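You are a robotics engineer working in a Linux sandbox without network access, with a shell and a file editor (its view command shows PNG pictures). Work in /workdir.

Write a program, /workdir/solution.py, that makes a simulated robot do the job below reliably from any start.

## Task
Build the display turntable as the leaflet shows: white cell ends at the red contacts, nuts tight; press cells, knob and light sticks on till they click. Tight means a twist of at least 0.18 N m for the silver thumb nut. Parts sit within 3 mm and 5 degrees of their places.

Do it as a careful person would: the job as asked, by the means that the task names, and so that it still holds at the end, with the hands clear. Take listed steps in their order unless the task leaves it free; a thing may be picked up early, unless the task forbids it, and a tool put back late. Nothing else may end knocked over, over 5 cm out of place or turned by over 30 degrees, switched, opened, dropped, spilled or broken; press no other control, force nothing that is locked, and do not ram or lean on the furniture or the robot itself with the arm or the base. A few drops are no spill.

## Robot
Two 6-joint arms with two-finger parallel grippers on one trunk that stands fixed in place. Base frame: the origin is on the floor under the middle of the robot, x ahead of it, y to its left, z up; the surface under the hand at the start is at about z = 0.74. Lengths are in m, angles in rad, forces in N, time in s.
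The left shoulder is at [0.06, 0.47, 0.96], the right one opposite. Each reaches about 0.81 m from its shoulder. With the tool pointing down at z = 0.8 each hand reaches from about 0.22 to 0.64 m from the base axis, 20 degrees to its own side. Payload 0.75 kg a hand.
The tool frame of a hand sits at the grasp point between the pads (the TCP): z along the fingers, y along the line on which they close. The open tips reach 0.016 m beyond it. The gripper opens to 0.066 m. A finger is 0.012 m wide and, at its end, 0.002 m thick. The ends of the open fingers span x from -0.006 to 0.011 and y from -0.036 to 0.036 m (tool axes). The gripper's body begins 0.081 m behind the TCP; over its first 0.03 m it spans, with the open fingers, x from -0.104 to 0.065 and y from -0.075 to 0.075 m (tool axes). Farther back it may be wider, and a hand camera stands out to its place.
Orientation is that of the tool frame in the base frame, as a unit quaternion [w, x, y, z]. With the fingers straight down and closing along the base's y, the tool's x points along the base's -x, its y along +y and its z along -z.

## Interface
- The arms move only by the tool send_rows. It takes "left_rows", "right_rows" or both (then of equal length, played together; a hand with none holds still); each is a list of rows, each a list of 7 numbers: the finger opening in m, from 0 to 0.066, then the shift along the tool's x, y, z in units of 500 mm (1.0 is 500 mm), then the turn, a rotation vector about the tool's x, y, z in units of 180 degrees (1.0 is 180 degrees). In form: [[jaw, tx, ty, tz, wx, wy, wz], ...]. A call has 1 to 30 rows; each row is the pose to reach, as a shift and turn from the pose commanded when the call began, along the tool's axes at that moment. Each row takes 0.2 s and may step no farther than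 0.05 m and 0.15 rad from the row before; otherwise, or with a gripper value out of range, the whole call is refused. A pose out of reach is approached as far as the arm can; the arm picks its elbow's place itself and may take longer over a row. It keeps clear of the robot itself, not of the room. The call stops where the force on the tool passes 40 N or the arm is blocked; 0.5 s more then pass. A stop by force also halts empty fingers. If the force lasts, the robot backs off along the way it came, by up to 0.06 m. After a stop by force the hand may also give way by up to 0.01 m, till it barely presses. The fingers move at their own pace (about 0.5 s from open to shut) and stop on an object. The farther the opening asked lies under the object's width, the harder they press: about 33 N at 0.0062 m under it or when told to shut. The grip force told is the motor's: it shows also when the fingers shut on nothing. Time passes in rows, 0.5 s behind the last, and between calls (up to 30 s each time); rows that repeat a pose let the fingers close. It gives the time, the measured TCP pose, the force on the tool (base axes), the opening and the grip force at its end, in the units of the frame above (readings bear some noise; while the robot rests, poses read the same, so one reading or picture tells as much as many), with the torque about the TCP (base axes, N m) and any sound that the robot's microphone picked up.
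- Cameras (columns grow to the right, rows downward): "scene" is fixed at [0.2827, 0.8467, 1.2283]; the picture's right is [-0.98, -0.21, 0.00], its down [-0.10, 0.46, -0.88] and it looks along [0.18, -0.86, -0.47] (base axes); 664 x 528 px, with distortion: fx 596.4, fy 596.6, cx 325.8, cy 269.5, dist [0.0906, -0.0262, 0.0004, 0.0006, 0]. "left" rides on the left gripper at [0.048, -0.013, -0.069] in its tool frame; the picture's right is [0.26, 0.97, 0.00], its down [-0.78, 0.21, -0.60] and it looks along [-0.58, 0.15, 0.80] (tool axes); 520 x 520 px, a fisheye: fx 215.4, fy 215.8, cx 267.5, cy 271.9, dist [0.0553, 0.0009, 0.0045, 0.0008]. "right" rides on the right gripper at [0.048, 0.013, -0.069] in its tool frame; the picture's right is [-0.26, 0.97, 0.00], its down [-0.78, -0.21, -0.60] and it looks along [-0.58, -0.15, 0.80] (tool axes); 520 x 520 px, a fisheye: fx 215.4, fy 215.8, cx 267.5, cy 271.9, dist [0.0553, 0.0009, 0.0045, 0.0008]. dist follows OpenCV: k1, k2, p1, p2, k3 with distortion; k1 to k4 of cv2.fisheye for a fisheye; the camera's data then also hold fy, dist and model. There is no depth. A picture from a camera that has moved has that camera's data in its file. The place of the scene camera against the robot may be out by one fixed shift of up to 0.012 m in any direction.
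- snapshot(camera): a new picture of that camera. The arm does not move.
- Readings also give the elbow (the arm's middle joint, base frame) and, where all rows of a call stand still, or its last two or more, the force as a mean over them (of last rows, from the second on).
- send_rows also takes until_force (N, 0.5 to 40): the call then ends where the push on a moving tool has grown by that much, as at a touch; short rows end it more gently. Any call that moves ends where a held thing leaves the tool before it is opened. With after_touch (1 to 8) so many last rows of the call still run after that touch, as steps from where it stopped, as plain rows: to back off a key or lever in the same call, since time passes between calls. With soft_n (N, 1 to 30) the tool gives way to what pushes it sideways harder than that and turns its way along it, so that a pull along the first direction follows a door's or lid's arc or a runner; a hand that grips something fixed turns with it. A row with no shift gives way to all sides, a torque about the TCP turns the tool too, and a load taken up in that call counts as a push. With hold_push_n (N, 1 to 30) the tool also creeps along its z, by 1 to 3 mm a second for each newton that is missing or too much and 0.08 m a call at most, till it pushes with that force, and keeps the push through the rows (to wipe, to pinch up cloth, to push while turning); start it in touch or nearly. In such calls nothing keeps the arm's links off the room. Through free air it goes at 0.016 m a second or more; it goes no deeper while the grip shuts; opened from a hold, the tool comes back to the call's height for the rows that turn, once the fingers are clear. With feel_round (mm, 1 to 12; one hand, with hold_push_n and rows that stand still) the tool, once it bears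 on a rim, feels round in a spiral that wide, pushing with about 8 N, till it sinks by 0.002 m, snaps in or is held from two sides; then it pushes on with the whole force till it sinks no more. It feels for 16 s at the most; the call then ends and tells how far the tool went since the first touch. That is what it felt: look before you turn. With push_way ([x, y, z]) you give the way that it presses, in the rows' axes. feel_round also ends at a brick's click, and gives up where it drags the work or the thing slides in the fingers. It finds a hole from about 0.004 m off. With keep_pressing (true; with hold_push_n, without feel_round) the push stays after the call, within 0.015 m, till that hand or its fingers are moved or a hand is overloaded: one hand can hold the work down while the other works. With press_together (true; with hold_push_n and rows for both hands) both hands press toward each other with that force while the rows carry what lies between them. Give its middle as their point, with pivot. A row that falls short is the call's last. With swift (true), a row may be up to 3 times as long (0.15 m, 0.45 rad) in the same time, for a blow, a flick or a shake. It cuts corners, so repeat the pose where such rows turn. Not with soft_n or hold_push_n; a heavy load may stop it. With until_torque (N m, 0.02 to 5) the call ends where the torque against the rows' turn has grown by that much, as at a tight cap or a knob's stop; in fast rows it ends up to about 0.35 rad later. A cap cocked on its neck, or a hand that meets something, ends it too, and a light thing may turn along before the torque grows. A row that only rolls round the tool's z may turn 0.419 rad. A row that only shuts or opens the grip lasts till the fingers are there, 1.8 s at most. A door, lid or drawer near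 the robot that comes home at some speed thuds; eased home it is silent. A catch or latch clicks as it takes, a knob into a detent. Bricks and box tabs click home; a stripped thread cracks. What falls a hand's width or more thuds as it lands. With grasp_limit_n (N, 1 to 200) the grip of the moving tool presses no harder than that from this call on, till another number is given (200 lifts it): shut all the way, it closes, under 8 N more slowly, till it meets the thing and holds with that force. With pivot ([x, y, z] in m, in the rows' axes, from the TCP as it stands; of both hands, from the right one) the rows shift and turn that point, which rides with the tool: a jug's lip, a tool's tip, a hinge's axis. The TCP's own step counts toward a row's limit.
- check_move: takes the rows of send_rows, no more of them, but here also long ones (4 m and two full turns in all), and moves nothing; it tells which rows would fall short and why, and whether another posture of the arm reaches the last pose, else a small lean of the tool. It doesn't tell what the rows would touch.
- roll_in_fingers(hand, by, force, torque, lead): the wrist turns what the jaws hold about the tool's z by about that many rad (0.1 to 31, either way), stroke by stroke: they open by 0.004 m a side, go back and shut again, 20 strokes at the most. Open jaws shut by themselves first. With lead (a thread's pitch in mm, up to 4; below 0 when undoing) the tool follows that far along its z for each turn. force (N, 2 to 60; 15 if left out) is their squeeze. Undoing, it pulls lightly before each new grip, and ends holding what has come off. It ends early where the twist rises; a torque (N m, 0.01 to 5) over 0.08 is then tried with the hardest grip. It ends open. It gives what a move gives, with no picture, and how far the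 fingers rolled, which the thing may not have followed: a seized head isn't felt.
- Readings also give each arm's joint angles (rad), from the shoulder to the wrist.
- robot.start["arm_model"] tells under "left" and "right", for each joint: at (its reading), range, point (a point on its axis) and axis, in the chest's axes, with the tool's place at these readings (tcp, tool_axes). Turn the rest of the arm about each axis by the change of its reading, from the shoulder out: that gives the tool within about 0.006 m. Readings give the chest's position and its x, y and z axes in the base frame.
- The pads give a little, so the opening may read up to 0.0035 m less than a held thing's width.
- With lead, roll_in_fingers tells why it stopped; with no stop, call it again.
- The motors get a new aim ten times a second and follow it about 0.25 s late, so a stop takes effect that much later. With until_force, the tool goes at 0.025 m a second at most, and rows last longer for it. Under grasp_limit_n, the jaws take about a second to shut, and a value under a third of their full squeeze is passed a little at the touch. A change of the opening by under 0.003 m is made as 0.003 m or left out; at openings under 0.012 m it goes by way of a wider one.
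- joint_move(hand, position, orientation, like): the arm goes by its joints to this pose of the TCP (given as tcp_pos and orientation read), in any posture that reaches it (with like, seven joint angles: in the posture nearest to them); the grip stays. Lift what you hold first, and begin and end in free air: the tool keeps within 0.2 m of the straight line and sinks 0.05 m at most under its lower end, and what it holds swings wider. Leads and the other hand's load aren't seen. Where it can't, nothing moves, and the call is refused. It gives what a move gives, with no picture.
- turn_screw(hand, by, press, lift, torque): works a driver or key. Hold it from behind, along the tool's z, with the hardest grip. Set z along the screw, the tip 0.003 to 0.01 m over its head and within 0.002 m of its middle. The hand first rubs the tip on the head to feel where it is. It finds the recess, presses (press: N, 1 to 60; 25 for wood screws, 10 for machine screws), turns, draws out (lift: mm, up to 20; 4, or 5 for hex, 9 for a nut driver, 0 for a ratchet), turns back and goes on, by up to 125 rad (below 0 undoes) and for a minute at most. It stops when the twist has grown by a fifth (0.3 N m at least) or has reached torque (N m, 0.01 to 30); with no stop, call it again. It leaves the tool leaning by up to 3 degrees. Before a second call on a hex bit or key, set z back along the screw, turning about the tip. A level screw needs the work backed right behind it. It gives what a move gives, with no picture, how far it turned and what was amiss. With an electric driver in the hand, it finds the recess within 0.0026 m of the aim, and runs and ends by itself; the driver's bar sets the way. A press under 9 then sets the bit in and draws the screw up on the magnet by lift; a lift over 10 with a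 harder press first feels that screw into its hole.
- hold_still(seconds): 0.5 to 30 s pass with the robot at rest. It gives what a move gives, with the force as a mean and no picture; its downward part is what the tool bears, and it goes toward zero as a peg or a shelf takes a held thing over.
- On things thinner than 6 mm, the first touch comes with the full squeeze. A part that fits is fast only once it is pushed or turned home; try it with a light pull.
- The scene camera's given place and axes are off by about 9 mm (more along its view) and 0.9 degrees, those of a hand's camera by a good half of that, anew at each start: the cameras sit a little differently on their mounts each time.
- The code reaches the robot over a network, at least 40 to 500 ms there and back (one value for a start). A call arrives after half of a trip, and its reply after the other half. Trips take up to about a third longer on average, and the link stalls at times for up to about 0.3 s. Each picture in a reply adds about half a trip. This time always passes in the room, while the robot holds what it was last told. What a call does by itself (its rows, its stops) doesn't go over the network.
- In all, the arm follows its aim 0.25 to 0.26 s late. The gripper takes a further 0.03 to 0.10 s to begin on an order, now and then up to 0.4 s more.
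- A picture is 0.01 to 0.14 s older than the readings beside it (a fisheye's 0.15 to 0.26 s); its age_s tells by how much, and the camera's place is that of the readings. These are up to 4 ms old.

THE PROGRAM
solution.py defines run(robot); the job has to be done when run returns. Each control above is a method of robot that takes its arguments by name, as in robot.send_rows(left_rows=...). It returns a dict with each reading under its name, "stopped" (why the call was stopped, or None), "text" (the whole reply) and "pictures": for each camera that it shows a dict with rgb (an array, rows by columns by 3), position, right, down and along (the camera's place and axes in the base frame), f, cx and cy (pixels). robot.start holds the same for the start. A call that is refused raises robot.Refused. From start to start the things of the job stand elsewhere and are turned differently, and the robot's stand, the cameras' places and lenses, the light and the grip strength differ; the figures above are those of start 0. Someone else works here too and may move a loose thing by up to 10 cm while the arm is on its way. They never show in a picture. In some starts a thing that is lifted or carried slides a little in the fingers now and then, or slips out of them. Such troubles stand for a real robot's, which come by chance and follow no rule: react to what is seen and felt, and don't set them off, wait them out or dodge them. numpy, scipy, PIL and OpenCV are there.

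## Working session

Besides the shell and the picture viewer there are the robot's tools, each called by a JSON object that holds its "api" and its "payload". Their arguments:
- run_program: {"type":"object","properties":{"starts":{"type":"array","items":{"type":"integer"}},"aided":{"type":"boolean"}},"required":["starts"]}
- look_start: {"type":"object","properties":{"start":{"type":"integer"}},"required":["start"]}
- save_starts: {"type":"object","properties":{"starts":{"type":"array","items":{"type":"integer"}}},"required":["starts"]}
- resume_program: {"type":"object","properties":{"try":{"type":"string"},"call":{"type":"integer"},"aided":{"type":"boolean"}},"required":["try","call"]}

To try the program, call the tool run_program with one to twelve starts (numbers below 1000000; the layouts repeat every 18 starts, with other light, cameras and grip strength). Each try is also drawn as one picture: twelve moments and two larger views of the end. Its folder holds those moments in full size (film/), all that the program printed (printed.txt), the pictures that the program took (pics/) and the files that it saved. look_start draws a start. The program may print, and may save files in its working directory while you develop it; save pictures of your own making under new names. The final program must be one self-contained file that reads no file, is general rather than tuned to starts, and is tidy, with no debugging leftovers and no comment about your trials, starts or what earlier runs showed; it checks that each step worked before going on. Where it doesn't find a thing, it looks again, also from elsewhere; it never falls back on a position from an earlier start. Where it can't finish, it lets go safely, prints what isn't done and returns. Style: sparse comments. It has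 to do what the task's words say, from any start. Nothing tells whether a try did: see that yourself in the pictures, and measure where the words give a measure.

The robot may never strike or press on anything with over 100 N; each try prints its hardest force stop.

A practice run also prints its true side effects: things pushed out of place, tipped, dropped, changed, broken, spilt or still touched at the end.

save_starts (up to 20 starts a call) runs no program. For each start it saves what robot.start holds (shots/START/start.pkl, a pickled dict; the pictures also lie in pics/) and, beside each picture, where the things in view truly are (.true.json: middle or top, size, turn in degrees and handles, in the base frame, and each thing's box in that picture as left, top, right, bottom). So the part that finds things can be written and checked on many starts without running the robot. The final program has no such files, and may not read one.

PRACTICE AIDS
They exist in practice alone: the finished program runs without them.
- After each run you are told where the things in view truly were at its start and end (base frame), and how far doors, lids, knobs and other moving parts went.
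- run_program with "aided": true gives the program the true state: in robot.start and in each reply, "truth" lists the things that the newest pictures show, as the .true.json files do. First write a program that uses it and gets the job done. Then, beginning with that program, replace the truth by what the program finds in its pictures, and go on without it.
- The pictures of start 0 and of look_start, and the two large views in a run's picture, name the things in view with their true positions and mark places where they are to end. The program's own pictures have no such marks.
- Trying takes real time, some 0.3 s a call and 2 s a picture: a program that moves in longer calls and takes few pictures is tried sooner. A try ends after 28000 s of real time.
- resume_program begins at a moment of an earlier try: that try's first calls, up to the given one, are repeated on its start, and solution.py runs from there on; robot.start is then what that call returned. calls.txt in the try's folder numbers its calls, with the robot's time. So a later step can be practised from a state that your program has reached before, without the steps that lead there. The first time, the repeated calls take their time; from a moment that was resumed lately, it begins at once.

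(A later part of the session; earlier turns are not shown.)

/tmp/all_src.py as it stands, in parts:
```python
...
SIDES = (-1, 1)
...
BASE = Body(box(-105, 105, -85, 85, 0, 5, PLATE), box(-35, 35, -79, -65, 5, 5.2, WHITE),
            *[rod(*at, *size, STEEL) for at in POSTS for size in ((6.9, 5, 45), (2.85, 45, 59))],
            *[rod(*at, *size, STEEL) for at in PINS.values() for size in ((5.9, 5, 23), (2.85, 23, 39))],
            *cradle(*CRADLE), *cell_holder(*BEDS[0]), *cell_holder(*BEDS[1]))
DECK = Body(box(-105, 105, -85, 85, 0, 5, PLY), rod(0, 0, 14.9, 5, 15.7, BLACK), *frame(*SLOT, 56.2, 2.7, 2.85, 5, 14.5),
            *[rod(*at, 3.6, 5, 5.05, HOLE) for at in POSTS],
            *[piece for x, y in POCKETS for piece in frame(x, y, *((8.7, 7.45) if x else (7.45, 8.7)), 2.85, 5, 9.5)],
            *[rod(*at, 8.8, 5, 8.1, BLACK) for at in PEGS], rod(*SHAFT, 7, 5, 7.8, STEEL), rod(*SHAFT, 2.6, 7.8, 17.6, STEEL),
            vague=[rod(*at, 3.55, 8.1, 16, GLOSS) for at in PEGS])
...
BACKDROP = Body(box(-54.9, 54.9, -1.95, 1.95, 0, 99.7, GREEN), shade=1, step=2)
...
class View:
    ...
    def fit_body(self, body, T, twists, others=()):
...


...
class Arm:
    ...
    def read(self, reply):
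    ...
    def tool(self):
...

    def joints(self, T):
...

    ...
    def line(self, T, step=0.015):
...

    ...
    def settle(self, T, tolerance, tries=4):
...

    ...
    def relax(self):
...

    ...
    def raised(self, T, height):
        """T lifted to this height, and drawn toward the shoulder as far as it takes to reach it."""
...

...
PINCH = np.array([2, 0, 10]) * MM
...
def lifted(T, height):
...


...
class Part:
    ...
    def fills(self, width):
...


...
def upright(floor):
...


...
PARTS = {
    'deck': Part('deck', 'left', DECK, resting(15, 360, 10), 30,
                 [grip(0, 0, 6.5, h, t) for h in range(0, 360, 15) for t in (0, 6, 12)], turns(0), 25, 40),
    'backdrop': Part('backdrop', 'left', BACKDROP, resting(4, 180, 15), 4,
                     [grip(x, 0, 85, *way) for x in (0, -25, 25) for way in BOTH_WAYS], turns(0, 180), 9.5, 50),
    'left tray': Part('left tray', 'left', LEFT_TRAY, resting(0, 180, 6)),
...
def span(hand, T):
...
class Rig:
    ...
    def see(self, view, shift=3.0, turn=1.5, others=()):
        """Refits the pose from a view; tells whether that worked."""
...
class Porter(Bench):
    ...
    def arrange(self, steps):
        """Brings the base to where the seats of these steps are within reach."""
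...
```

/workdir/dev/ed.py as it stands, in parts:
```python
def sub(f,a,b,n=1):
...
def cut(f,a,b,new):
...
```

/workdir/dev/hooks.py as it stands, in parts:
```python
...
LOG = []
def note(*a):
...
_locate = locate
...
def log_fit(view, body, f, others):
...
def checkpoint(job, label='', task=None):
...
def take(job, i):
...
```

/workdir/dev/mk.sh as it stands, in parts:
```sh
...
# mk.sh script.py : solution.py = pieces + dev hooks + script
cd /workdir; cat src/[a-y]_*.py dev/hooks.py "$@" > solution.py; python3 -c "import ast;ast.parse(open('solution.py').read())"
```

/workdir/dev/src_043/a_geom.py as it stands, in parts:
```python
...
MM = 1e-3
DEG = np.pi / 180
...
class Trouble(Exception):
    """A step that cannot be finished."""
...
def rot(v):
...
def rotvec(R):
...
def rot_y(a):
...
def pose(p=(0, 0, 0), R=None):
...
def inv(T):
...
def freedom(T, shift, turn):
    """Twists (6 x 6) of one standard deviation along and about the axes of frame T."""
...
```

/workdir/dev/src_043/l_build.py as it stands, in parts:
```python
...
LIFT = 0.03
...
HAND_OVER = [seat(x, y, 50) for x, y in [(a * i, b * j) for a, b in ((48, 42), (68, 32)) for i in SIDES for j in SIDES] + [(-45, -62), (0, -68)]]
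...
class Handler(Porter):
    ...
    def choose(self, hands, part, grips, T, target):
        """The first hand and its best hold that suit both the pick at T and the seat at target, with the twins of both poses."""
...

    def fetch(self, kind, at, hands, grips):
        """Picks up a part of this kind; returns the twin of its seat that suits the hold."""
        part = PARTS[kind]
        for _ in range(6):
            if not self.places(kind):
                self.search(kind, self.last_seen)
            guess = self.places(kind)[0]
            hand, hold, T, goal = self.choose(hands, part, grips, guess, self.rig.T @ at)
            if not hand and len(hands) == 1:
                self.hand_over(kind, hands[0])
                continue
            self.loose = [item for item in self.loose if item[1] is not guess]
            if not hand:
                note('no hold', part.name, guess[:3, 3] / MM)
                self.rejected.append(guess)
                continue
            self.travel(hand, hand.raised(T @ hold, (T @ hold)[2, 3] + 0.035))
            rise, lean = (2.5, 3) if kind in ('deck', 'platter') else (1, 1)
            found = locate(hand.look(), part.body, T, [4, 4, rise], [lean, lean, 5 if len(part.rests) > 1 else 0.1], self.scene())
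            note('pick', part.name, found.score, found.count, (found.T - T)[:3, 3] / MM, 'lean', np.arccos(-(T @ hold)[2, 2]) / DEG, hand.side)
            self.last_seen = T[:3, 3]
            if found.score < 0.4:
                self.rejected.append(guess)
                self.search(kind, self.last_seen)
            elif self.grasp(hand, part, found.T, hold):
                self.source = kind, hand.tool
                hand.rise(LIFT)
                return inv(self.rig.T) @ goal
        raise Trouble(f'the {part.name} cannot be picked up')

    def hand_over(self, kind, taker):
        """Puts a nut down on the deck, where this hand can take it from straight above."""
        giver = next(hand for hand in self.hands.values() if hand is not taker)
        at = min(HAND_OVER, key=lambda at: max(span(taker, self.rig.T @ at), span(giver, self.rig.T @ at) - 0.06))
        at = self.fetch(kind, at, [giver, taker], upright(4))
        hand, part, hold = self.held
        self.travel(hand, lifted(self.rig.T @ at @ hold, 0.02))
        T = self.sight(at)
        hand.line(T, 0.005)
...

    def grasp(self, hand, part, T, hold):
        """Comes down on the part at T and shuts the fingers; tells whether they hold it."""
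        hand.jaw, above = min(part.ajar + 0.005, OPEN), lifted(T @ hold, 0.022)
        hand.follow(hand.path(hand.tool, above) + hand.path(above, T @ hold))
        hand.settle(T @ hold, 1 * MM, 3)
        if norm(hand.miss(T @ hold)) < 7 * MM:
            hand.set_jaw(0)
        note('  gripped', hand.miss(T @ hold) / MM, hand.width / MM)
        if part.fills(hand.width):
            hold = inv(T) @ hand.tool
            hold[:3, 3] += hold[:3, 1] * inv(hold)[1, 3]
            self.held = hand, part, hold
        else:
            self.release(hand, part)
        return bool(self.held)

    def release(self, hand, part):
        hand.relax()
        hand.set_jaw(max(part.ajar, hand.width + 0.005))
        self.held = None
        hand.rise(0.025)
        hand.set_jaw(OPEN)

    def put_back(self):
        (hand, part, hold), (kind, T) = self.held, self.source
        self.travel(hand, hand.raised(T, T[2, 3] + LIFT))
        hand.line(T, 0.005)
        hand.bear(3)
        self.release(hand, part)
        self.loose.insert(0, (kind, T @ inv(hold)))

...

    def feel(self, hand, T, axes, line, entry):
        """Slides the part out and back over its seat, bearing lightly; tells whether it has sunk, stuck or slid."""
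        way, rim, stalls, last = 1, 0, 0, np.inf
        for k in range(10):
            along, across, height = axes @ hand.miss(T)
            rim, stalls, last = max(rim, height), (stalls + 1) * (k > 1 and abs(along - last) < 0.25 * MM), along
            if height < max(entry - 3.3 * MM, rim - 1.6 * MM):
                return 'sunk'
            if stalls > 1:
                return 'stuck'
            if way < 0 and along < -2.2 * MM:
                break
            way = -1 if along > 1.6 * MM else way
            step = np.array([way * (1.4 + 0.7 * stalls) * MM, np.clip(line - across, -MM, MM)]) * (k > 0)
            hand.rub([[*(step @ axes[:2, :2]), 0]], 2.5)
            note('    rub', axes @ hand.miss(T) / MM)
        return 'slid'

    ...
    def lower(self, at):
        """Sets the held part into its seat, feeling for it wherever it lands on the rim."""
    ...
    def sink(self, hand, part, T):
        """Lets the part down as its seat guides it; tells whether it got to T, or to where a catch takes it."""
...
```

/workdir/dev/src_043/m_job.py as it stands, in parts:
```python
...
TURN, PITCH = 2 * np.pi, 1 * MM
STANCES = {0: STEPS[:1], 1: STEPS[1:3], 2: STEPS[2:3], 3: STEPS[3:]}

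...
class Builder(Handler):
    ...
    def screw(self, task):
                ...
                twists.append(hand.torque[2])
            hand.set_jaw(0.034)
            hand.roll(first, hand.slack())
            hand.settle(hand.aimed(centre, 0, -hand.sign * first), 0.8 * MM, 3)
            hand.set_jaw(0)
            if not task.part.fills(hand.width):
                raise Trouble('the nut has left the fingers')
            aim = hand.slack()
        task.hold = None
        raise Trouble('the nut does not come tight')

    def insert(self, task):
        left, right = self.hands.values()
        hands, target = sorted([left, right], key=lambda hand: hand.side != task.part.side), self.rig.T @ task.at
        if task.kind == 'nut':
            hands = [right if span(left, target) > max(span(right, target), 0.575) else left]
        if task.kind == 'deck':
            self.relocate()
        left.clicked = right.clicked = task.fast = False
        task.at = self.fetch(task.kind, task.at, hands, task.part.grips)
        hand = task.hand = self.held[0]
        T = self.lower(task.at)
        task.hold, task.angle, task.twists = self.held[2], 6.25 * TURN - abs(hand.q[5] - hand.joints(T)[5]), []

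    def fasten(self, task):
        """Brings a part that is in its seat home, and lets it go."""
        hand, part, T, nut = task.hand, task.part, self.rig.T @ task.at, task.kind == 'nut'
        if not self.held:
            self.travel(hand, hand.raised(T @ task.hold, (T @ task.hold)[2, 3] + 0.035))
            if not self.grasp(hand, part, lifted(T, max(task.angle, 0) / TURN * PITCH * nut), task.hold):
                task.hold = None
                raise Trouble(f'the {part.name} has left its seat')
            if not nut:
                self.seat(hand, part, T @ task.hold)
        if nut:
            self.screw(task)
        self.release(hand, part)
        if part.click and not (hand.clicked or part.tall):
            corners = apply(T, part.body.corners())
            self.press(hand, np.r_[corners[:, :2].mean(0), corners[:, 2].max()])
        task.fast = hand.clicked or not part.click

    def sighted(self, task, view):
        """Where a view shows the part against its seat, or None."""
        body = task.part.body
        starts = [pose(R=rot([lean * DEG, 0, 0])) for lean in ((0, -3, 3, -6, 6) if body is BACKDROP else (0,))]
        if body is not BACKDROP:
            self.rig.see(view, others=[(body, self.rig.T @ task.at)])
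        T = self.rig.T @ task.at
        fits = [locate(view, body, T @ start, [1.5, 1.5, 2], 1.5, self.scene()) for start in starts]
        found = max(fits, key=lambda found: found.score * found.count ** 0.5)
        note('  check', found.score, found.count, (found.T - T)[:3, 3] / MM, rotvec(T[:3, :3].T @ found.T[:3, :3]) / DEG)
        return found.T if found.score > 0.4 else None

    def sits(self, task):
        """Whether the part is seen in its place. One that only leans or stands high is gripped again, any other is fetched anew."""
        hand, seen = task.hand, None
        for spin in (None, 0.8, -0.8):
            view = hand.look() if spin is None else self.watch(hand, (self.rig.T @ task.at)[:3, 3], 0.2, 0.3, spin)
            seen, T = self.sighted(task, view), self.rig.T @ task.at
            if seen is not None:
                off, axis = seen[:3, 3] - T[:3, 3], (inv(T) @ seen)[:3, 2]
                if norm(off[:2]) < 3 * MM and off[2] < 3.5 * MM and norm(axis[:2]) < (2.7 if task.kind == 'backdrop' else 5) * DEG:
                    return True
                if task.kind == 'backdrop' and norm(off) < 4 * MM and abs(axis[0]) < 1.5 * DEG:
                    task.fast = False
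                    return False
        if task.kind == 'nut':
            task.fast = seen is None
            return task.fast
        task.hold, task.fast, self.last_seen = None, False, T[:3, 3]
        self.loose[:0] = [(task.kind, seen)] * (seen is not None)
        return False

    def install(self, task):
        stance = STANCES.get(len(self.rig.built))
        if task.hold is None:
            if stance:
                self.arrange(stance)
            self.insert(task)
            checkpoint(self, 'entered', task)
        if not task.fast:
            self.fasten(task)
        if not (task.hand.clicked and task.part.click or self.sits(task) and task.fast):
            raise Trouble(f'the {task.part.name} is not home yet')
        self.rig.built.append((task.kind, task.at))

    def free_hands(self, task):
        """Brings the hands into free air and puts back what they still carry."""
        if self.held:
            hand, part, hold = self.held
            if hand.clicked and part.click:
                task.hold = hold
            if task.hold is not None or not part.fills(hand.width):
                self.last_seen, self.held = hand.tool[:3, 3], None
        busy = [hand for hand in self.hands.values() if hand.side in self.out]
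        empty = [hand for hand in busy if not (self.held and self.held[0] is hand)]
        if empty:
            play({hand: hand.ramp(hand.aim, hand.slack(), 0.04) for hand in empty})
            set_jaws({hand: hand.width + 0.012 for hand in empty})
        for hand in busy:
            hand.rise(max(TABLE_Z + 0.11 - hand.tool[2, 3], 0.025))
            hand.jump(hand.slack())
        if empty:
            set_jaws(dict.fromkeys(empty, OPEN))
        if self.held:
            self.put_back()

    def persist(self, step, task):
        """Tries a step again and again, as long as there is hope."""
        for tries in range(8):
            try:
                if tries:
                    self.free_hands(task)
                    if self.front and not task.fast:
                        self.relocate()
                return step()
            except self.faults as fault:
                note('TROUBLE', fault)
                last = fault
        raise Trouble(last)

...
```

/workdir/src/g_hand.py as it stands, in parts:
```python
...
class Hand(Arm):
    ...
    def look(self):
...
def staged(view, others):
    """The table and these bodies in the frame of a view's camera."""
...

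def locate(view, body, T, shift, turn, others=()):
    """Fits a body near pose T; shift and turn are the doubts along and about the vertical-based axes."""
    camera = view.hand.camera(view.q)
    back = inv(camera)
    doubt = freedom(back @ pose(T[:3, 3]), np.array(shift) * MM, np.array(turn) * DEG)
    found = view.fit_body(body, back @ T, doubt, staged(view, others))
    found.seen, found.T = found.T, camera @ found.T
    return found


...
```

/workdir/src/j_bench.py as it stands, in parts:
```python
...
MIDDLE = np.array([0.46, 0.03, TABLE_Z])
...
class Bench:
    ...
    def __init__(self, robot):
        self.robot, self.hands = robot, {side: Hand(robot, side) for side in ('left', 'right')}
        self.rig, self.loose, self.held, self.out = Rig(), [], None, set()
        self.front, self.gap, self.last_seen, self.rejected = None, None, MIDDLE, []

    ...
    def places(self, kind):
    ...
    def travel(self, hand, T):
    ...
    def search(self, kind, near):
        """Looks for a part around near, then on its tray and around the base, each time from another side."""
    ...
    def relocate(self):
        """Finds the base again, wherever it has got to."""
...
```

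```bash
cd /workdir && cat src/b_models.py && cat dev/ev.py dev/sm.py dev/lv.py && ls runs | tail -12
```

```text
# ---------------------------------------------------------------- the kit (mm)

FLOOR = np.array([0.3, 0.28, 0.26])


def box(x0, x1, y0, y1, z0, z1, colour):
    return [min(x0, x1), min(y0, y1), z0, max(x0, x1), max(y0, y1), z1, 0, *colour]


def rod(x, y, r, z0, z1, colour):
    return [x - r, y - r, z0, x + r, y + r, z1, 1, *colour]


class Body:
    """Boxes and upright cylinders. Those given as vague hide what lies behind them, but show no edges."""

    def __init__(self, *pieces, vague=(), shade=0.55, step=3.0):
        a, self.sharp = np.array([*pieces, *vague], float), len(pieces)
        self.lo, self.hi, self.round, self.colour = a[:, :3] * MM, a[:, 3:6] * MM, a[:, 6] > 0, a[:, 7:]
        self.shade, self.step, self.marks = shade, step * MM, None

    def cast(self, origin, rays):
        """Distance and colour of what each ray hits."""
        rays = np.where(np.abs(rays) < 1e-9, 1e-9, rays).astype(np.float32)
        lo, hi = (self.lo - origin).astype(np.float32), (self.hi - origin).astype(np.float32)
        near, far = [], []
        for k in range(3):
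            a, b = lo[:, k] / rays[:, [k]], hi[:, k] / rays[:, [k]]
            near.append(np.minimum(a, b))
            far.append(np.maximum(a, b))
        enter, leave = np.maximum(near[0], near[1]), np.minimum(far[0], far[1])
        middle, radius = (lo + hi)[self.round, :2] / 2, (hi - lo)[self.round, 0] / 2
        flat = (rays[:, :2] ** 2).sum(1, keepdims=True)
        t = rays[:, :2] @ middle.T / flat
        half = t * t - ((middle ** 2).sum(1) - radius ** 2) / flat
        half = np.where(half > 0, np.sqrt(np.abs(half)), -1)
        enter[:, self.round], leave[:, self.round] = t - half, t + half
        first = np.maximum(enter, near[2])
        first[(first > np.minimum(leave, far[2])) | (first < 0)] = 9
        hit = np.arange(len(rays)), first.argmin(1)
        return first[hit], self.colour[hit[1]] * np.where(near[2][hit] > enter[hit], 1, self.shade)[:, None]

    def distance(self, points):
        """Roughly how far the nearest of the points is from the body."""
        offset, half = points[:, None] - (self.lo + self.hi) / 2, (self.hi - self.lo) / 2
        gap = np.abs(offset) - half
        flat = np.where(self.round, norm(offset[..., :2]) - half[:, 0], gap[..., :2].max(-1))
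        return np.maximum(flat, gap[..., 2]).min()

    def pieces(self, shift):
        """Its sharp and its vague pieces, shifted."""
        return np.split(np.c_[(self.lo + shift) / MM, (self.hi + shift) / MM, self.round, self.colour], [self.sharp])

    def corners(self):
        lo, hi = self.lo.min(0), self.hi.max(0)
        return np.array([(x, y, z) for x in (lo[0], hi[0]) for y in (lo[1], hi[1]) for z in (lo[2], hi[2])])

    def ticks(self, length):
        n = int(np.clip(length / self.step, 1, 12 + length / self.step / 2))
        return (np.arange(n) + 0.5) / n

    def fixed_marks(self):
        marks = []
        for i, size in enumerate(self.hi - self.lo):
            levels = (0, 1) if size[2] > 0.5 * MM else (1,)
            if self.round[i]:
                for a in self.ticks(max(np.pi * size[0], 14 * self.step)) * 2 * np.pi:
                    c, s = np.cos(a), np.sin(a)
                    marks += [[i, 0.5 + c / 2, 0.5 + s / 2, z, -s, c, 0] for z in levels]
                continue
            for t in self.ticks(size[0]):
                marks += [[i, t, y, z, 1, 0, 0] for y in (0, 1) for z in levels]
            for t in self.ticks(size[1]):
                marks += [[i, x, t, z, 0, 1, 0] for x in (0, 1) for z in levels]
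            for t in self.ticks(size[2]) if size[2] > 4 * MM else ():
                marks += [[i, x, y, t, 0, 0, 1] for x in (0, 1) for y in (0, 1)]
        return marks

    def outline(self, eye):
        """Points and tangents of all edges, and of the cylinders' silhouettes as seen from eye."""
        if self.marks is None:
            self.marks = np.array(self.fixed_marks())
        size, marks = self.hi - self.lo, [self.marks]
        for i in np.flatnonzero(self.round & (size[:, 2] > 2 * MM)):
            to_eye = (eye - self.lo[i] - size[i] / 2)[:2]
            spread = np.arccos(min(size[i, 0] / 2 / norm(to_eye), 1))
            for a in np.arctan2(to_eye[1], to_eye[0]) + np.array([-spread, spread]):
                marks.append([[i, 0.5 + np.cos(a) / 2, 0.5 + np.sin(a) / 2, t, 0, 0, 1] for t in self.ticks(size[i, 2])])
        marks = np.vstack(marks)
        marks = marks[marks[:, 0] < self.sharp]
        i = marks[:, 0].astype(int)
        return self.lo[i] + size[i] * marks[:, 1:4], marks[:, 4:]


WOOD, PLY, PLATE, STEEL = (0.8, 0.72, 0.56), (0.8, 0.62, 0.38), (0.4, 0.43, 0.47), (0.48, 0.48, 0.48)
BLACK, WHITE, RED, HOLE = (0.1, 0.1, 0.1), (0.9, 0.9, 0.86), (0.65, 0.12, 0.1), (0.12, 0.09, 0.06)
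YELLOW, TEAL, BLUE, GREEN = (0.8, 0.65, 0.12), (0.1, 0.45, 0.42), (0.15, 0.3, 0.7), (0.2, 0.55, 0.25)
ORANGE, CREAM, SILVER = (0.9, 0.45, 0.14), (0.8, 0.77, 0.62), (0.65, 0.64, 0.6)
GREY, SLATE, GLOSS = (0.42, 0.42, 0.41), (0.33, 0.42, 0.5), (0.2, 0.2, 0.2)

SIDES = (-1, 1)
POSTS = [(90 * i, 68 * j) for i in SIDES for j in SIDES]
PINS = {'orange': (0, 0), 'blue': (22.5, 39), 'green': (58.4, 42.8)}
CRADLE, BEDS = (67.25, -4.3), [(-68, 22), (-68, -22)]
POCKETS, PEGS, SHAFT, SLOT = [(44, 0), (0, 44), (-44, 0), (0, -44)], [(-88, 0), (88, 0)], (40, -70), (0, 74.5)


def frame(x, y, a, b, wall, z0, z1, colour=BLACK):
    return [piece for k in SIDES for piece in (box(x + k * a, x + k * (a + wall), y - b - wall, y + b + wall, z0, z1, colour),
                                               box(x - a, x + a, y + k * b, y + k * (b + wall), z0, z1, colour))]


def tray(colour):
    return Body(box(-163.7, 163.7, -128.7, 128.7, 0, 4, colour), *frame(0, 0, 163.7, 128.7, 2.6, 0, 11.5, colour), shade=0.7, step=5)


def cradle(x, y):
    ends = [box(x - 17.6, x + 17.6, y + 30 * j, y + 32.6 * j, 5, 12.5, BLACK) for j in SIDES]
    return ends + [box(x + 15 * i, x + 17.6 * i, y + 12.4 * j, y + 30 * j, 5, 12.5, BLACK) for i in SIDES for j in SIDES]


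def cell_holder(x, y):
    contacts = [box(x + 26.1 * i, x + 29.6 * i, y - 7.5, y + 7.5, 5, 26.8, RED if i > 0 else BLACK) for i in SIDES]
    clips = [box(x + 16.3 * i, x + 21.8 * i, y + 13.45 * j, y + 16 * j, 5, 22, BLACK) for i in SIDES for j in SIDES]
    return [box(x - 22, x + 22, y - 7, y + 7, 5, 9.2, BLACK), *contacts, *clips]


def idler(radius, colour):
    return Body(rod(0, 0, radius, 0, 7, colour), rod(0, 0, 7.9, 7, 19.8, colour), rod(0, 0, 3.25, 19.8, 19.85, BLACK), step=2)


TABLE = Body(box(-2000, 2000, -2000, 2000, -20, 0, WOOD))
LEFT_TRAY, RIGHT_TRAY = tray(SLATE), tray(GREY)
BASE = Body(box(-105, 105, -85, 85, 0, 5, PLATE), box(-35, 35, -79, -65, 5, 5.2, WHITE),
            *[rod(*at, *size, STEEL) for at in POSTS for size in ((6.9, 5, 45), (2.85, 45, 59))],
            *[rod(*at, *size, STEEL) for at in PINS.values() for size in ((5.9, 5, 23), (2.85, 23, 39))],
            *cradle(*CRADLE), *cell_holder(*BEDS[0]), *cell_holder(*BEDS[1]))
DECK = Body(box(-105, 105, -85, 85, 0, 5, PLY), rod(0, 0, 14.9, 5, 15.7, BLACK), *frame(*SLOT, 56.2, 2.7, 2.85, 5, 14.5),
            *[rod(*at, 3.6, 5, 5.05, HOLE) for at in POSTS],
            *[piece for x, y in POCKETS for piece in frame(x, y, *((8.7, 7.45) if x else (7.45, 8.7)), 2.85, 5, 9.5)],
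            *[rod(*at, 8.8, 5, 8.1, BLACK) for at in PEGS], rod(*SHAFT, 7, 5, 7.8, STEEL), rod(*SHAFT, 2.6, 7.8, 17.6, STEEL),
            vague=[rod(*at, 3.55, 8.1, 16, GLOSS) for at in PEGS])
MOTOR = Body(box(-29, 29, -13.9, 13.9, 0, 15, YELLOW), box(-24.4, 2.3, -10.3, 10.3, 15, 15.1, WHITE),
             rod(20.5, 0, 7.9, 15, 24.8, WHITE), step=2)
CELL = Body(rod(0, 0, 12.5, -24.7, 10.5, TEAL), rod(0, 0, 13.1, 10.5, 24.2, WHITE), shade=0.9, step=2)
ORANGE_GEAR = Body(rod(0, 0, 30.1, 0, 7, ORANGE), rod(0, 0, 7.9, 7, 45, ORANGE), shade=1, step=2)
BLUE_GEAR, GREEN_GEAR = idler(15.4, BLUE), idler(21.4, GREEN)
NUT = Body(rod(0, 0, 12.2, 15.8, 16, SILVER), rod(0, 0, 3, 16, 16.05, BLACK), vague=[rod(0, 0, 6, 0, 6, SILVER)], step=2)
WHEEL = Body(rod(0, 0, 6.85, -7.6, 7.6, RED), shade=1, step=1.5)
KNOB = Body(rod(0, 0, 9.95, 0, 15.8, GLOSS), shade=0.5, step=2)
PLATTER = Body(rod(0, 0, 62.8, 0, 6, WHITE), rod(0, 0, 21.7, 6, 23.7, WHITE), rod(0, 0, 19.6, 23.7, 24, GLOSS))
STICK = Body(rod(0, 0, 8.8, 0, 18.6, BLACK), rod(0, 0, 7.9, 18.6, 59.4, CREAM), rod(0, 0, 8.15, 59.4, 62.3, BLACK), shade=0.8, step=1.5)
BACKDROP = Body(box(-54.9, 54.9, -1.95, 1.95, 0, 99.7, GREEN), shade=1, step=2)
"""helpers: rebuild the job state at a logged view"""
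from lv import *
import re,os
class H:
    def __init__(s,v,setting): s.c,s.mount,s.setting,s.width=v['cam'],v['mount'],setting,v['w']
    def camera(s,q): return s.c
def unf(o):
    if isinstance(o,tuple) and len(o)>1 and isinstance(o[0],str) and o[0]=='@':
        return {k:unf(v) for k,v in o[4].items()} if o[1]=='obj' else o
    return o
class Run:
    def __init__(s,run):
        s.dir=glob.glob(f'/workdir/runs/{run}')[0]; s.LOG,s.V=load(run)
        s.st={int(re.findall(r'\d+',f)[-1]):f for f in glob.glob(s.dir+'/state_*.pkl')}
        s.edge=float(re.search(r'lane \(.*?\) (\S+)',open(s.dir+'/notes.txt').read())[1])
    def state(s,k): return unf(pickle.load(open(s.st[max([x for x in s.st if x<=k] or [min(s.st)])],'rb')))
    def view(s,k):
        st=s.state(k); v=s.V[k]; view=getview(v); view.q=0; view.call=k
        view.hand=H(v,[(TABLE,pose([s.edge+2,0,TABLE_Z]))]+[(PARTS[n].body,T) for n,T in st['loose'] if 'tray' in n])
        rig=Rig(); rig.T=st['rig']['T']; rig.built=st['rig']['built']
        return view,rig
    def truth(s,k,name): return [t for t in s.V[k]['truth'] if name in t['name']]
def bodies(l): return [(globals()[n],at) for n,at in l if n!='?']
"""sm.py RUNDIR... : one line a step"""
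import sys,re,glob
for d in [x for a in sys.argv[1:] for x in sorted(glob.glob(f'/workdir/runs/{a}*'))]:
    L=open(d+'/notes.txt').read().split('\n'); out=[]; cur=[]; pk=rb=0
    print('#####',d.split('/')[-1])
    for l in L:
        w=l.split()
        if not w: continue
        b=' '.join(w[1:])
        if b.startswith('peck'): pk+=1
        elif b.startswith('rub'): rb+=1
        elif b.startswith('pick'):
            m=re.search(r'([\d.]+) \d+ \[.*lean (\S+)',b)
            if float(m[1])<0.55 or 'right' in b and 'nut' in b: cur.append(f'pick{m[1]}')
            if float(m[2])>20: cur.append(f'lean{m[2]}')
        elif b.startswith('pull'): cur.append('pull'+w[2])
        elif b.startswith('tight'): cur.append(f"tight {float(w[2]):.2f} b{w[3]} "+b[b.index('['):].replace('.0',''))
        elif b.startswith('wiggle'): cur.append('wig')
        elif b.startswith('bear'): cur.append('press'+w[2])
        elif b.startswith('handle'): cur.append('h')
        elif b.startswith('in hand'):
            v=[abs(float(x)) for x in re.findall(r'-?[\d.]+',b[b.index('['):])]
            if float(w[3])<0.47 or max(v[:3])>3 or max(v[3:])>4: cur.append(f'inhand{w[3]}/{max(v[:3])}/{max(v[3:])}')
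        elif b.startswith('base'):
            v=[abs(float(x)) for x in re.findall(r'-?[\d.]+',b[b.index('['):])]
            if float(w[2])<0.55 or max(v)>4: cur.append(f'base{w[2]}/{max(v)}')
        elif b.startswith('check'):
            v=[abs(float(x)) for x in re.findall(r'-?[\d.]+',b[b.index('['):])]
            if float(w[2])<0.5 or max(v[:3])>2.6 or max(v[3:])>2.2: cur.append('check'+b[5:])
        elif b.startswith('found') and out: cur.append(b)
        elif b.startswith(('TROUBLE','no hold')) : cur.append(w[0]+' '+b[:70].upper())
        elif w[0][0]=='#' and 'snap' not in b and 'heard' in b or 'out of reach' in b: cur.append(l.strip()[:70])
        elif w[0]=='==' and ('done' in b or 'explored' in b):
            out.append(f"{w[-1]}@{w[1]}:"+(f" {pk}p{rb}r" if pk>1 or rb>2 else '')+' '+' '.join(cur)); cur=[]; pk=rb=0
        elif w[0] in('GAVE','built','Traceback') or 'Error' in l: cur.append(l[:150])
    print(' |'.join(o.rstrip() for o in out),'|',f'{pk}p{rb}r',' '.join(cur)[:1200])
"""lv.py run call [call...] : overlays of the fits logged for these snapshot calls -> dev/m1.png"""
from env import *
import sys
def load(run):
    return pickle.load(open(glob.glob(f'/workdir/runs/{run}*/log.pkl')[0],'rb'))
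def getview(v):
    pic=dict(v['pic']); pic['rgb']=cv2.imdecode(pic['rgb'],1)
    return View(pic,finger_blockers(v['mount'],v['w']))
def show(run,calls,h=170,s=1.6,cols=3,out='/workdir/dev/m1.png',c=(267,272),bare=False):
    LOG,V=load(run); ims=[];labs=[]
    for k in calls:
        k=max(x for x in V if x<=k); v=V[k]; view=getview(v); items=[]; lab=f'{k}'
        last={}
        for l in LOG:
            if l['call']==k: last[(l['name'],tuple((l['T'][:2,3]*40).round()))]=l
        for l in last.values():
            back=inv(v['cam'])
            oth=[(TABLE,back@TABLE_TOP)]+[(globals()[n],back@at) for n,at in l['others'] if n!='?']
            if l['name']!='?': items.append((view.edges(globals()[l['name']],l['seen'],oth),l['seen'])); lab+=f" {l['name'][:5]} {l['score']:.2f}"
        ims.append(overlay(view,[] if bare else items,c,h,s)); labs.append(lab)
    mont(ims,out,min(cols,len(ims)),labs)
if __name__=='__main__':
    a=[x for x in sys.argv[2:] if '=' not in x]; kw={x.split('=')[0]:eval(x.split('=')[1]) for x in sys.argv[2:] if '=' in x}
    show(sys.argv[1],[int(x) for x in a],**kw)
041_start1
041_start2
042_start3
042_start4
042_start5
042_start6
043_start1
043_start13
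043_start4
043_start5
043_start6
043_start9
```

```bash
cd /workdir/dev && cat > a_tmp.py <<'EOF'
from ed import *
# ---- handling
cut('l_build.py', "    def fetch(self, kind", "    def grasp(", '''    def fetch(self, kind, at, hands, grips):
        """Picks up a part of this kind; returns the twin of its seat that suits the hold."""
        part = PARTS[kind]
        for _ in range(6):
            if self.astray or not self.places(kind):
                self.astray = False
                self.search(kind, self.last_seen)
            guess = self.places(kind)[0]
            hand, hold, T, goal = self.choose(hands, part, grips, guess, self.rig.T @ at)
            if not hand and len(hands) == 1:
                self.hand_over(kind, hands[0])
                continue
            self.loose = [item for item in self.loose if item[1] is not guess]
            self.last_seen, self.astray = guess[:3, 3], True
            if not hand:
                note('no hold', part.name, guess[:3, 3] / MM)
                self.rejected.append(guess)
                continue
            self.travel(hand, hand.raised(T @ hold, (T @ hold)[2, 3] + 0.035))
            rise, lean = (2.5, 3) if kind in ('deck', 'platter') else (1, 1)
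            found = locate(hand.look(), part.body, T, [4, 4, rise], [lean, lean, 5 if len(part.rests) > 1 else 0.1], self.scene())
            note('pick', part.name, found.score, found.count, (found.T - T)[:3, 3] / MM, 'lean', np.arccos(-(T @ hold)[2, 2]) / DEG, hand.side)
            if found.score < 0.4:
                self.rejected.append(guess)
            elif self.grasp(hand, part, found.T, hold):
                self.source, self.astray = (kind, found.T), False
                hand.rise(LIFT)
                return inv(self.rig.T) @ goal
        raise Trouble(f'the {part.name} cannot be picked up')

    def hand_over(self, kind, taker):
        """Puts a nut down on the deck, where this hand can take it from straight above."""
        giver = next(hand for hand in self.hands.values() if hand is not taker)
        at = min(HAND_OVER, key=lambda at: max(span(taker, self.rig.T @ at), span(giver, self.rig.T @ at) - 0.06))
        at = self.fetch(kind, at, [giver, taker], upright(4))
        self.set_down(kind, self.rig.T @ at)

''')
cut('l_build.py', "    def put_back(self)", "    def feel(", '''    def set_down(self, kind, place):
        hand, part, hold = self.held
        self.travel(hand, hand.raised(place @ hold, (place @ hold)[2, 3] + 0.022))
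        self.refit(hand.look())
        T = place @ self.held[2]
        hand.settle(lifted(T, 0.016), 1 * MM, 3)
        hand.line(T, 0.005)
        self.sink(hand, part, T)
        self.release(hand, part)
        self.loose.insert(0, (kind, place))

    def refit(self, view):
        """Measures how the held part sits in the fingers."""
        hand, part, hold = self.held
        if not part.fills(hand.width):
            raise Trouble(f'the {part.name} has slipped')
        pinch, scene = inv(hand.mount) @ pose(PINCH), staged(view, self.scene())
        pivots = (0, -4, 4, -8, 8) if part.tall else (0,)
        starts = [pinch @ pose(R=rot_y(pivot * DEG)) @ pose(-PINCH) @ inv(hold) for pivot in pivots]
        for shift, turn, least in (((2, 0.4, 1.2), (1, 3, 1), 0.47), ((4, 0.5, 5), (2, 9, 2), 0.4)):
            doubt = freedom(pinch, np.array(shift) * MM, np.array(turn) * DEG)
            found = max((view.fit_body(part.body, start, doubt, scene) for start in starts), key=lambda found: found.score)
            fitted = inv(hand.mount @ found.T)
            log_fit(view, part.body, found, self.scene())
            note('  in hand', found.score, found.count, (inv(fitted) - inv(hold))[:3, 3] / MM, rotvec(fitted[:3, :3].T @ hold[:3, :3]) / DEG)
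            if found.score > least:
                self.held = hand, part, fitted
                return

    def sight(self, at):
        """Measures the held part and the base afresh; returns the tool pose that seats the part."""
        hand, part, _ = self.held
        for _ in range(2):
            view = hand.look()
            self.refit(view)
            before = self.rig.T
            load = [(part.body, hand.tool @ inv(self.held[2]))]
            if part.body is DECK or self.rig.see(view, others=load) or self.rig.see(view, 8, 4, load):
                note('  base', LOG[-1]['score'], LOG[-1]['count'], (self.rig.T @ at - before @ at)[:3, 3] / MM)
                return self.rig.T @ at @ self.held[2]
            note('  BASE UNSEEN', LOG[-1]['score'])
            hand.rise(0.025)
        raise Trouble('the base has moved')

''')
sub('l_build.py', '''        hand.relax()
        return hand.clicked or not (part.click and part.tall)
''', '''        hand.relax()
        if part.body is BACKDROP:
            self.refit(hand.look())
            note('  level', (inv(self.rig.T) @ hand.tool @ inv(self.held[2]))[:3, 2] / DEG)
            return abs((inv(self.rig.T) @ hand.tool @ inv(self.held[2]))[0, 2]) < 3 * DEG
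        return hand.clicked or not (part.click and part.tall)
''')
# ---- job
cut('m_job.py', "    def insert(self, task)", "    def fasten(", '''    def take(self, task):
        left, right = self.hands.values()
        task.hand = None
        if len(self.rig.built) in STANCES:
            self.arrange(STANCES[len(self.rig.built)])
        if task.kind == 'deck':
            self.relocate()
        hands, target = sorted([left, right], key=lambda hand: hand.side != task.part.side), self.rig.T @ task.at
        if task.kind == 'nut':
            hands = [right if span(left, target) > max(span(right, target), 0.575) else left]
        task.at = self.fetch(task.kind, task.at, hands, task.part.grips)
        task.hand = self.held[0]

    def insert(self, task):
        hand = task.hand
        hand.clicked = task.fast = False
        T = self.lower(task.at)
        task.hold, task.angle, task.twists = self.held[2], 6.25 * TURN - abs(hand.q[5] - hand.joints(T)[5]), []

''')
cut('m_job.py', "    def sighted(self, task", "    def sits(", '''    def sighted(self, task, view):
        """Where a view shows the part against its seat, or None."""
        body = task.part.body
        if body is BACKDROP:
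            starts, shift = SLOT_POSES, [2.5, 1, 1.5]
        else:
            starts, shift = [np.eye(4)], [1.5, 1.5, 2]
            self.rig.see(view, others=[(body, self.rig.T @ task.at)])
        T = self.rig.T @ task.at
        fits = [locate(view, body, T @ start, shift, [1.5, 1.5, 1], self.scene(), T[:3, :3]) for start in starts]
        found = max(fits, key=lambda found: found.score * found.count ** 0.5)
        note('  check', found.score, found.count, (found.T - T)[:3, 3] / MM, rotvec(T[:3, :3].T @ found.T[:3, :3]) / DEG)
        return found.T if found.score > 0.4 else None

''')
cut('m_job.py', "    def install(self, task)", "        if not task.fast:", '''    def install(self, task):
        if task.hold is None:
            if not self.held:
                self.take(task)
            self.insert(task)
            checkpoint(self, 'entered', task)
''')
cut('m_job.py', "    def free_hands(self", "        busy =", '''    def free_hands(self, task, keep=False):
        """Brings the hands into free air. A part on its way to its seat may be kept, any other is put back."""
        if self.held:
            hand, part, hold = self.held
            if hand is task.hand and hand.clicked and part.click:
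                task.hold = hold
            if task.hold is not None or not part.fills(hand.width):
                self.last_seen, self.held, self.astray = hand.tool[:3, 3], None, task.hold is None
''')
sub('m_job.py', '''        if self.held:
            self.put_back()
''', '''        if self.held and not (keep and self.held[0] is task.hand):
            self.set_down(*self.source)
''')
sub('m_job.py', "                    self.free_hands(task)\n                    if self.front", "                    self.free_hands(task, tries % 4)\n                    if self.front")
sub('m_job.py', "STANCES = {", '''SLOT_POSES = [pose(R=rot([lean * DEG, 0, 0])) for lean in (0, -3.5, 3.5, -7, 7)]
SLOT_POSES += [pose(np.array([-5 * way, 0, 4.7]) * MM, rot_y(5 * way * DEG)) for way in SIDES]
STANCES = {''')
sub('m_job.py', '''        task.hold, task.fast, self.last_seen = None, False, T[:3, 3]
''', '''        task.hold, task.fast, self.last_seen, self.astray = None, False, T[:3, 3], seen is None
''')
sub('m_job.py', '''                task.hold = None
                raise Trouble(f'the {part.name} has left its seat')''', '''                task.hold, self.last_seen, self.astray = None, T[:3, 3], True
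                raise Trouble(f'the {part.name} has left its seat')''')
sub('g_hand.py', '''def locate(view, body, T, shift, turn, others=()):
    """Fits a body near pose T; shift and turn are the doubts along and about the vertical-based axes."""''', '''def locate(view, body, T, shift, turn, others=(), axes=np.eye(3)):
    """Fits a body near pose T; shift (mm) and turn (degrees) are the doubts along and about the axes."""''')
sub('g_hand.py', "back @ pose(T[:3, 3]), np", "back @ pose(T[:3, 3], axes), np")
sub('j_bench.py', "self.front, self.gap, self.last_seen, self.rejected = None, None, MIDDLE, []", "self.front, self.gap, self.rejected = None, None, []\n        self.last_seen, self.astray = MIDDLE, False")
s=open('hooks.py').read()
s=s.replace("def locate(view, body, T, shift, turn, others=()):\n    f = _locate(view, body, T, shift, turn, others)","def locate(view, body, T, shift, turn, others=(), axes=np.eye(3)):\n    f = _locate(view, body, T, shift, turn, others, axes)")
open('hooks.py','w').write(s)
EOF
python3 a_tmp.py; ls /workdir/dev/*.py | wc -l; ls -t /workdir/dev/*.py | head -8; cat /workdir/dev/env.py; cat /workdir/src/a_geom.py | sed -n 1,85p | grep -n "def \|class "
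```

```text
41
/workdir/dev/hooks.py
/workdir/dev/a_tmp.py
/workdir/dev/ev.py
/workdir/dev/ed.py
/workdir/dev/x6.py
/workdir/dev/sm.py
/workdir/dev/x8.py
/workdir/dev/x7.py
import sys,glob,pickle
sys.path.insert(0,'/workdir/dev')
open('/tmp/all_src.py','w').write(''.join(open(_f).read() for _f in sorted(glob.glob('/workdir/src/[a-y]_*.py')))); exec(compile(open('/tmp/all_src.py').read(),'/tmp/all_src.py','exec'))
def note(*a): pass
def log_fit(*a): pass
from mont import mont,crop
from mont import norm as bright
np.set_printoptions(precision=2,suppress=True,linewidth=200)
def quat_R(q): return Rotation.from_quat([q[1],q[2],q[3],q[0]]).as_matrix()
def overlay(view,items,c=(267,265),h=130,s=2):
    im=crop(bright(view.rgb),c,h,s)
    for e,T in items:
        if not len(e): continue
        uv=view.lens.project(apply(T,e.points)); gap,cl=view.offsets(e,uv,1.5)
        for p,g,k in zip(uv,gap,cl):
            q=(p-np.array(c)+h)*s+(s-1)/2
            cv2.circle(im,(int(q[0]*16),int(q[1]*16)),int(16*(0.6 if s<3 else 1.0)),(0,255,0) if (k>0.3 and abs(g)<0.9) else (255,0,0),-1,cv2.LINE_AA,4)
    return im
13:class Trouble(Exception):
17:class Stopped(Trouble):
23:def rot(v):
27:def rotvec(R):
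31:def rot_y(a):
35:def rot_z(a):
39:def pose(p=(0, 0, 0), R=None):
47:def inv(T):
51:def apply(T, P):
55:def norm(v):
59:def unit(v):
63:def wrap(a, period=2 * np.pi):
67:def yaw_of(T):
71:def lean_of(T):
75:def freedom(T, shift, turn):
82:def twisted(twist, T):
```

```bash
cd /workdir && grep -n "TROUBLE" runs/04[0-3]*/notes.txt runs/03[5-9]*/notes.txt | grep -v "base has moved" | cut -c1-170 | head -50
```

```text
runs/042_start4/notes.txt:106:270@477 TROUBLE stopped in row 6 (left hand): the held thing left the tool; the commanded pose is now the measured one
runs/042_start4/notes.txt:271:854@1489 TROUBLE the light stick is not home yet
runs/042_start4/notes.txt:304:971@1699 TROUBLE the backdrop is not home yet
runs/042_start4/notes.txt:308:993@1731 TROUBLE the backdrop is not home yet
runs/042_start4/notes.txt:312:1014@1763 TROUBLE the backdrop is not home yet
runs/042_start4/notes.txt:315:1030@1788 TROUBLE the backdrop is not home yet
runs/042_start4/notes.txt:318:1047@1814 TROUBLE the backdrop is not home yet
runs/042_start4/notes.txt:321:1063@1839 TROUBLE the backdrop is not home yet
runs/042_start4/notes.txt:324:1079@1864 TROUBLE the backdrop is not home yet
runs/042_start4/notes.txt:327:1096@1890 TROUBLE the backdrop is not home yet
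runs/042_start5/notes.txt:72:238@374 TROUBLE stopped in row 5 (left hand): the arm was blocked; the commanded pose is now the measured one
runs/042_start5/notes.txt:105:273@421 TROUBLE stopped in row 4 (left hand): the arm was blocked; the commanded pose is now the measured one
runs/042_start5/notes.txt:133:300@460 TROUBLE stopped in row 3 (left hand): the arm was blocked; the commanded pose is now the measured one
runs/042_start5/notes.txt:161:327@499 TROUBLE stopped in row 3 (left hand): the arm was blocked; the commanded pose is now the measured one
runs/042_start5/notes.txt:190:355@538 TROUBLE stopped in row 3 (left hand): the arm was blocked; the commanded pose is now the measured one
runs/042_start5/notes.txt:217:381@572 TROUBLE stopped in row 1 (left hand): the arm was blocked; the commanded pose is now the measured one
runs/042_start5/notes.txt:245:408@609 TROUBLE stopped in row 4 (left hand): the arm was blocked; the commanded pose is now the measured one
runs/042_start5/notes.txt:272:434@644 TROUBLE stopped in row 3 (left hand): the arm was blocked; the commanded pose is now the measured one
runs/042_start6/notes.txt:40:142@248 TROUBLE stopped in row 5 (right hand): the held thing left the tool; the commanded pose is now the measured one
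runs/042_start6/notes.txt:117:526@894 TROUBLE the orange gear cannot be picked up
runs/042_start6/notes.txt:185:796@1265 TROUBLE stopped in row 6 (left hand): the force on the tool passed its limit at 47 N (the readings are from after the stop); the co
runs/042_start6/notes.txt:460:1036@1611 TROUBLE the thumb nut cannot be picked up
runs/042_start6/notes.txt:577:1139@1738 TROUBLE the thumb nut cannot be picked up
runs/042_start6/notes.txt:690:1239@1864 TROUBLE the thumb nut cannot be picked up
runs/042_start6/notes.txt:802:1339@1988 TROUBLE the thumb nut cannot be picked up
runs/042_start6/notes.txt:909:1434@2107 TROUBLE the thumb nut cannot be picked up
runs/042_start6/notes.txt:1019:1531@2228 TROUBLE the thumb nut cannot be picked up
runs/042_start6/notes.txt:1132:1631@2353 TROUBLE the thumb nut cannot be picked up
runs/042_start6/notes.txt:1243:1730@2477 TROUBLE the thumb nut cannot be picked up
runs/043_start1/notes.txt:192:760@1275 TROUBLE stopped in row 21 (left hand): the held thing left the tool; the commanded pose is now the measured one
runs/043_start1/notes.txt:268:948@1582 TROUBLE the wheel is nowhere to be seen
runs/043_start1/notes.txt:271:1032@1735 TROUBLE the wheel is nowhere to be seen
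runs/043_start13/notes.txt:49:139@250 TROUBLE stopped in row 1 (right hand): the held thing left the tool; the commanded pose is now the measured one
runs/043_start4/notes.txt:21:72@167 TROUBLE stopped in row 5 (left hand): the arm was blocked; the commanded pose is now the measured one
runs/043_start4/notes.txt:125:158@301 TROUBLE stopped in row 5 (right hand): the held thing left the tool; the commanded pose is now the measured one
runs/043_start5/notes.txt:246:917@1391 TROUBLE the light stick is nowhere to be seen
runs/043_start9/notes.txt:263:951@1576 TROUBLE the backdrop is nowhere to be seen
runs/043_start9/notes.txt:264:997@1670 TROUBLE the backdrop is nowhere to be seen
runs/043_start9/notes.txt:265:1043@1765 TROUBLE the backdrop is nowhere to be seen
runs/043_start9/notes.txt:266:1089@1861 TROUBLE the backdrop is nowhere to be seen
runs/043_start9/notes.txt:267:1135@1956 TROUBLE the backdrop is nowhere to be seen
runs/043_start9/notes.txt:268:1181@2053 TROUBLE the backdrop is nowhere to be seen
runs/043_start9/notes.txt:269:1227@2148 TROUBLE the backdrop is nowhere to be seengrep: runs/03[5-9]*/notes.txt: No such file or directory
```

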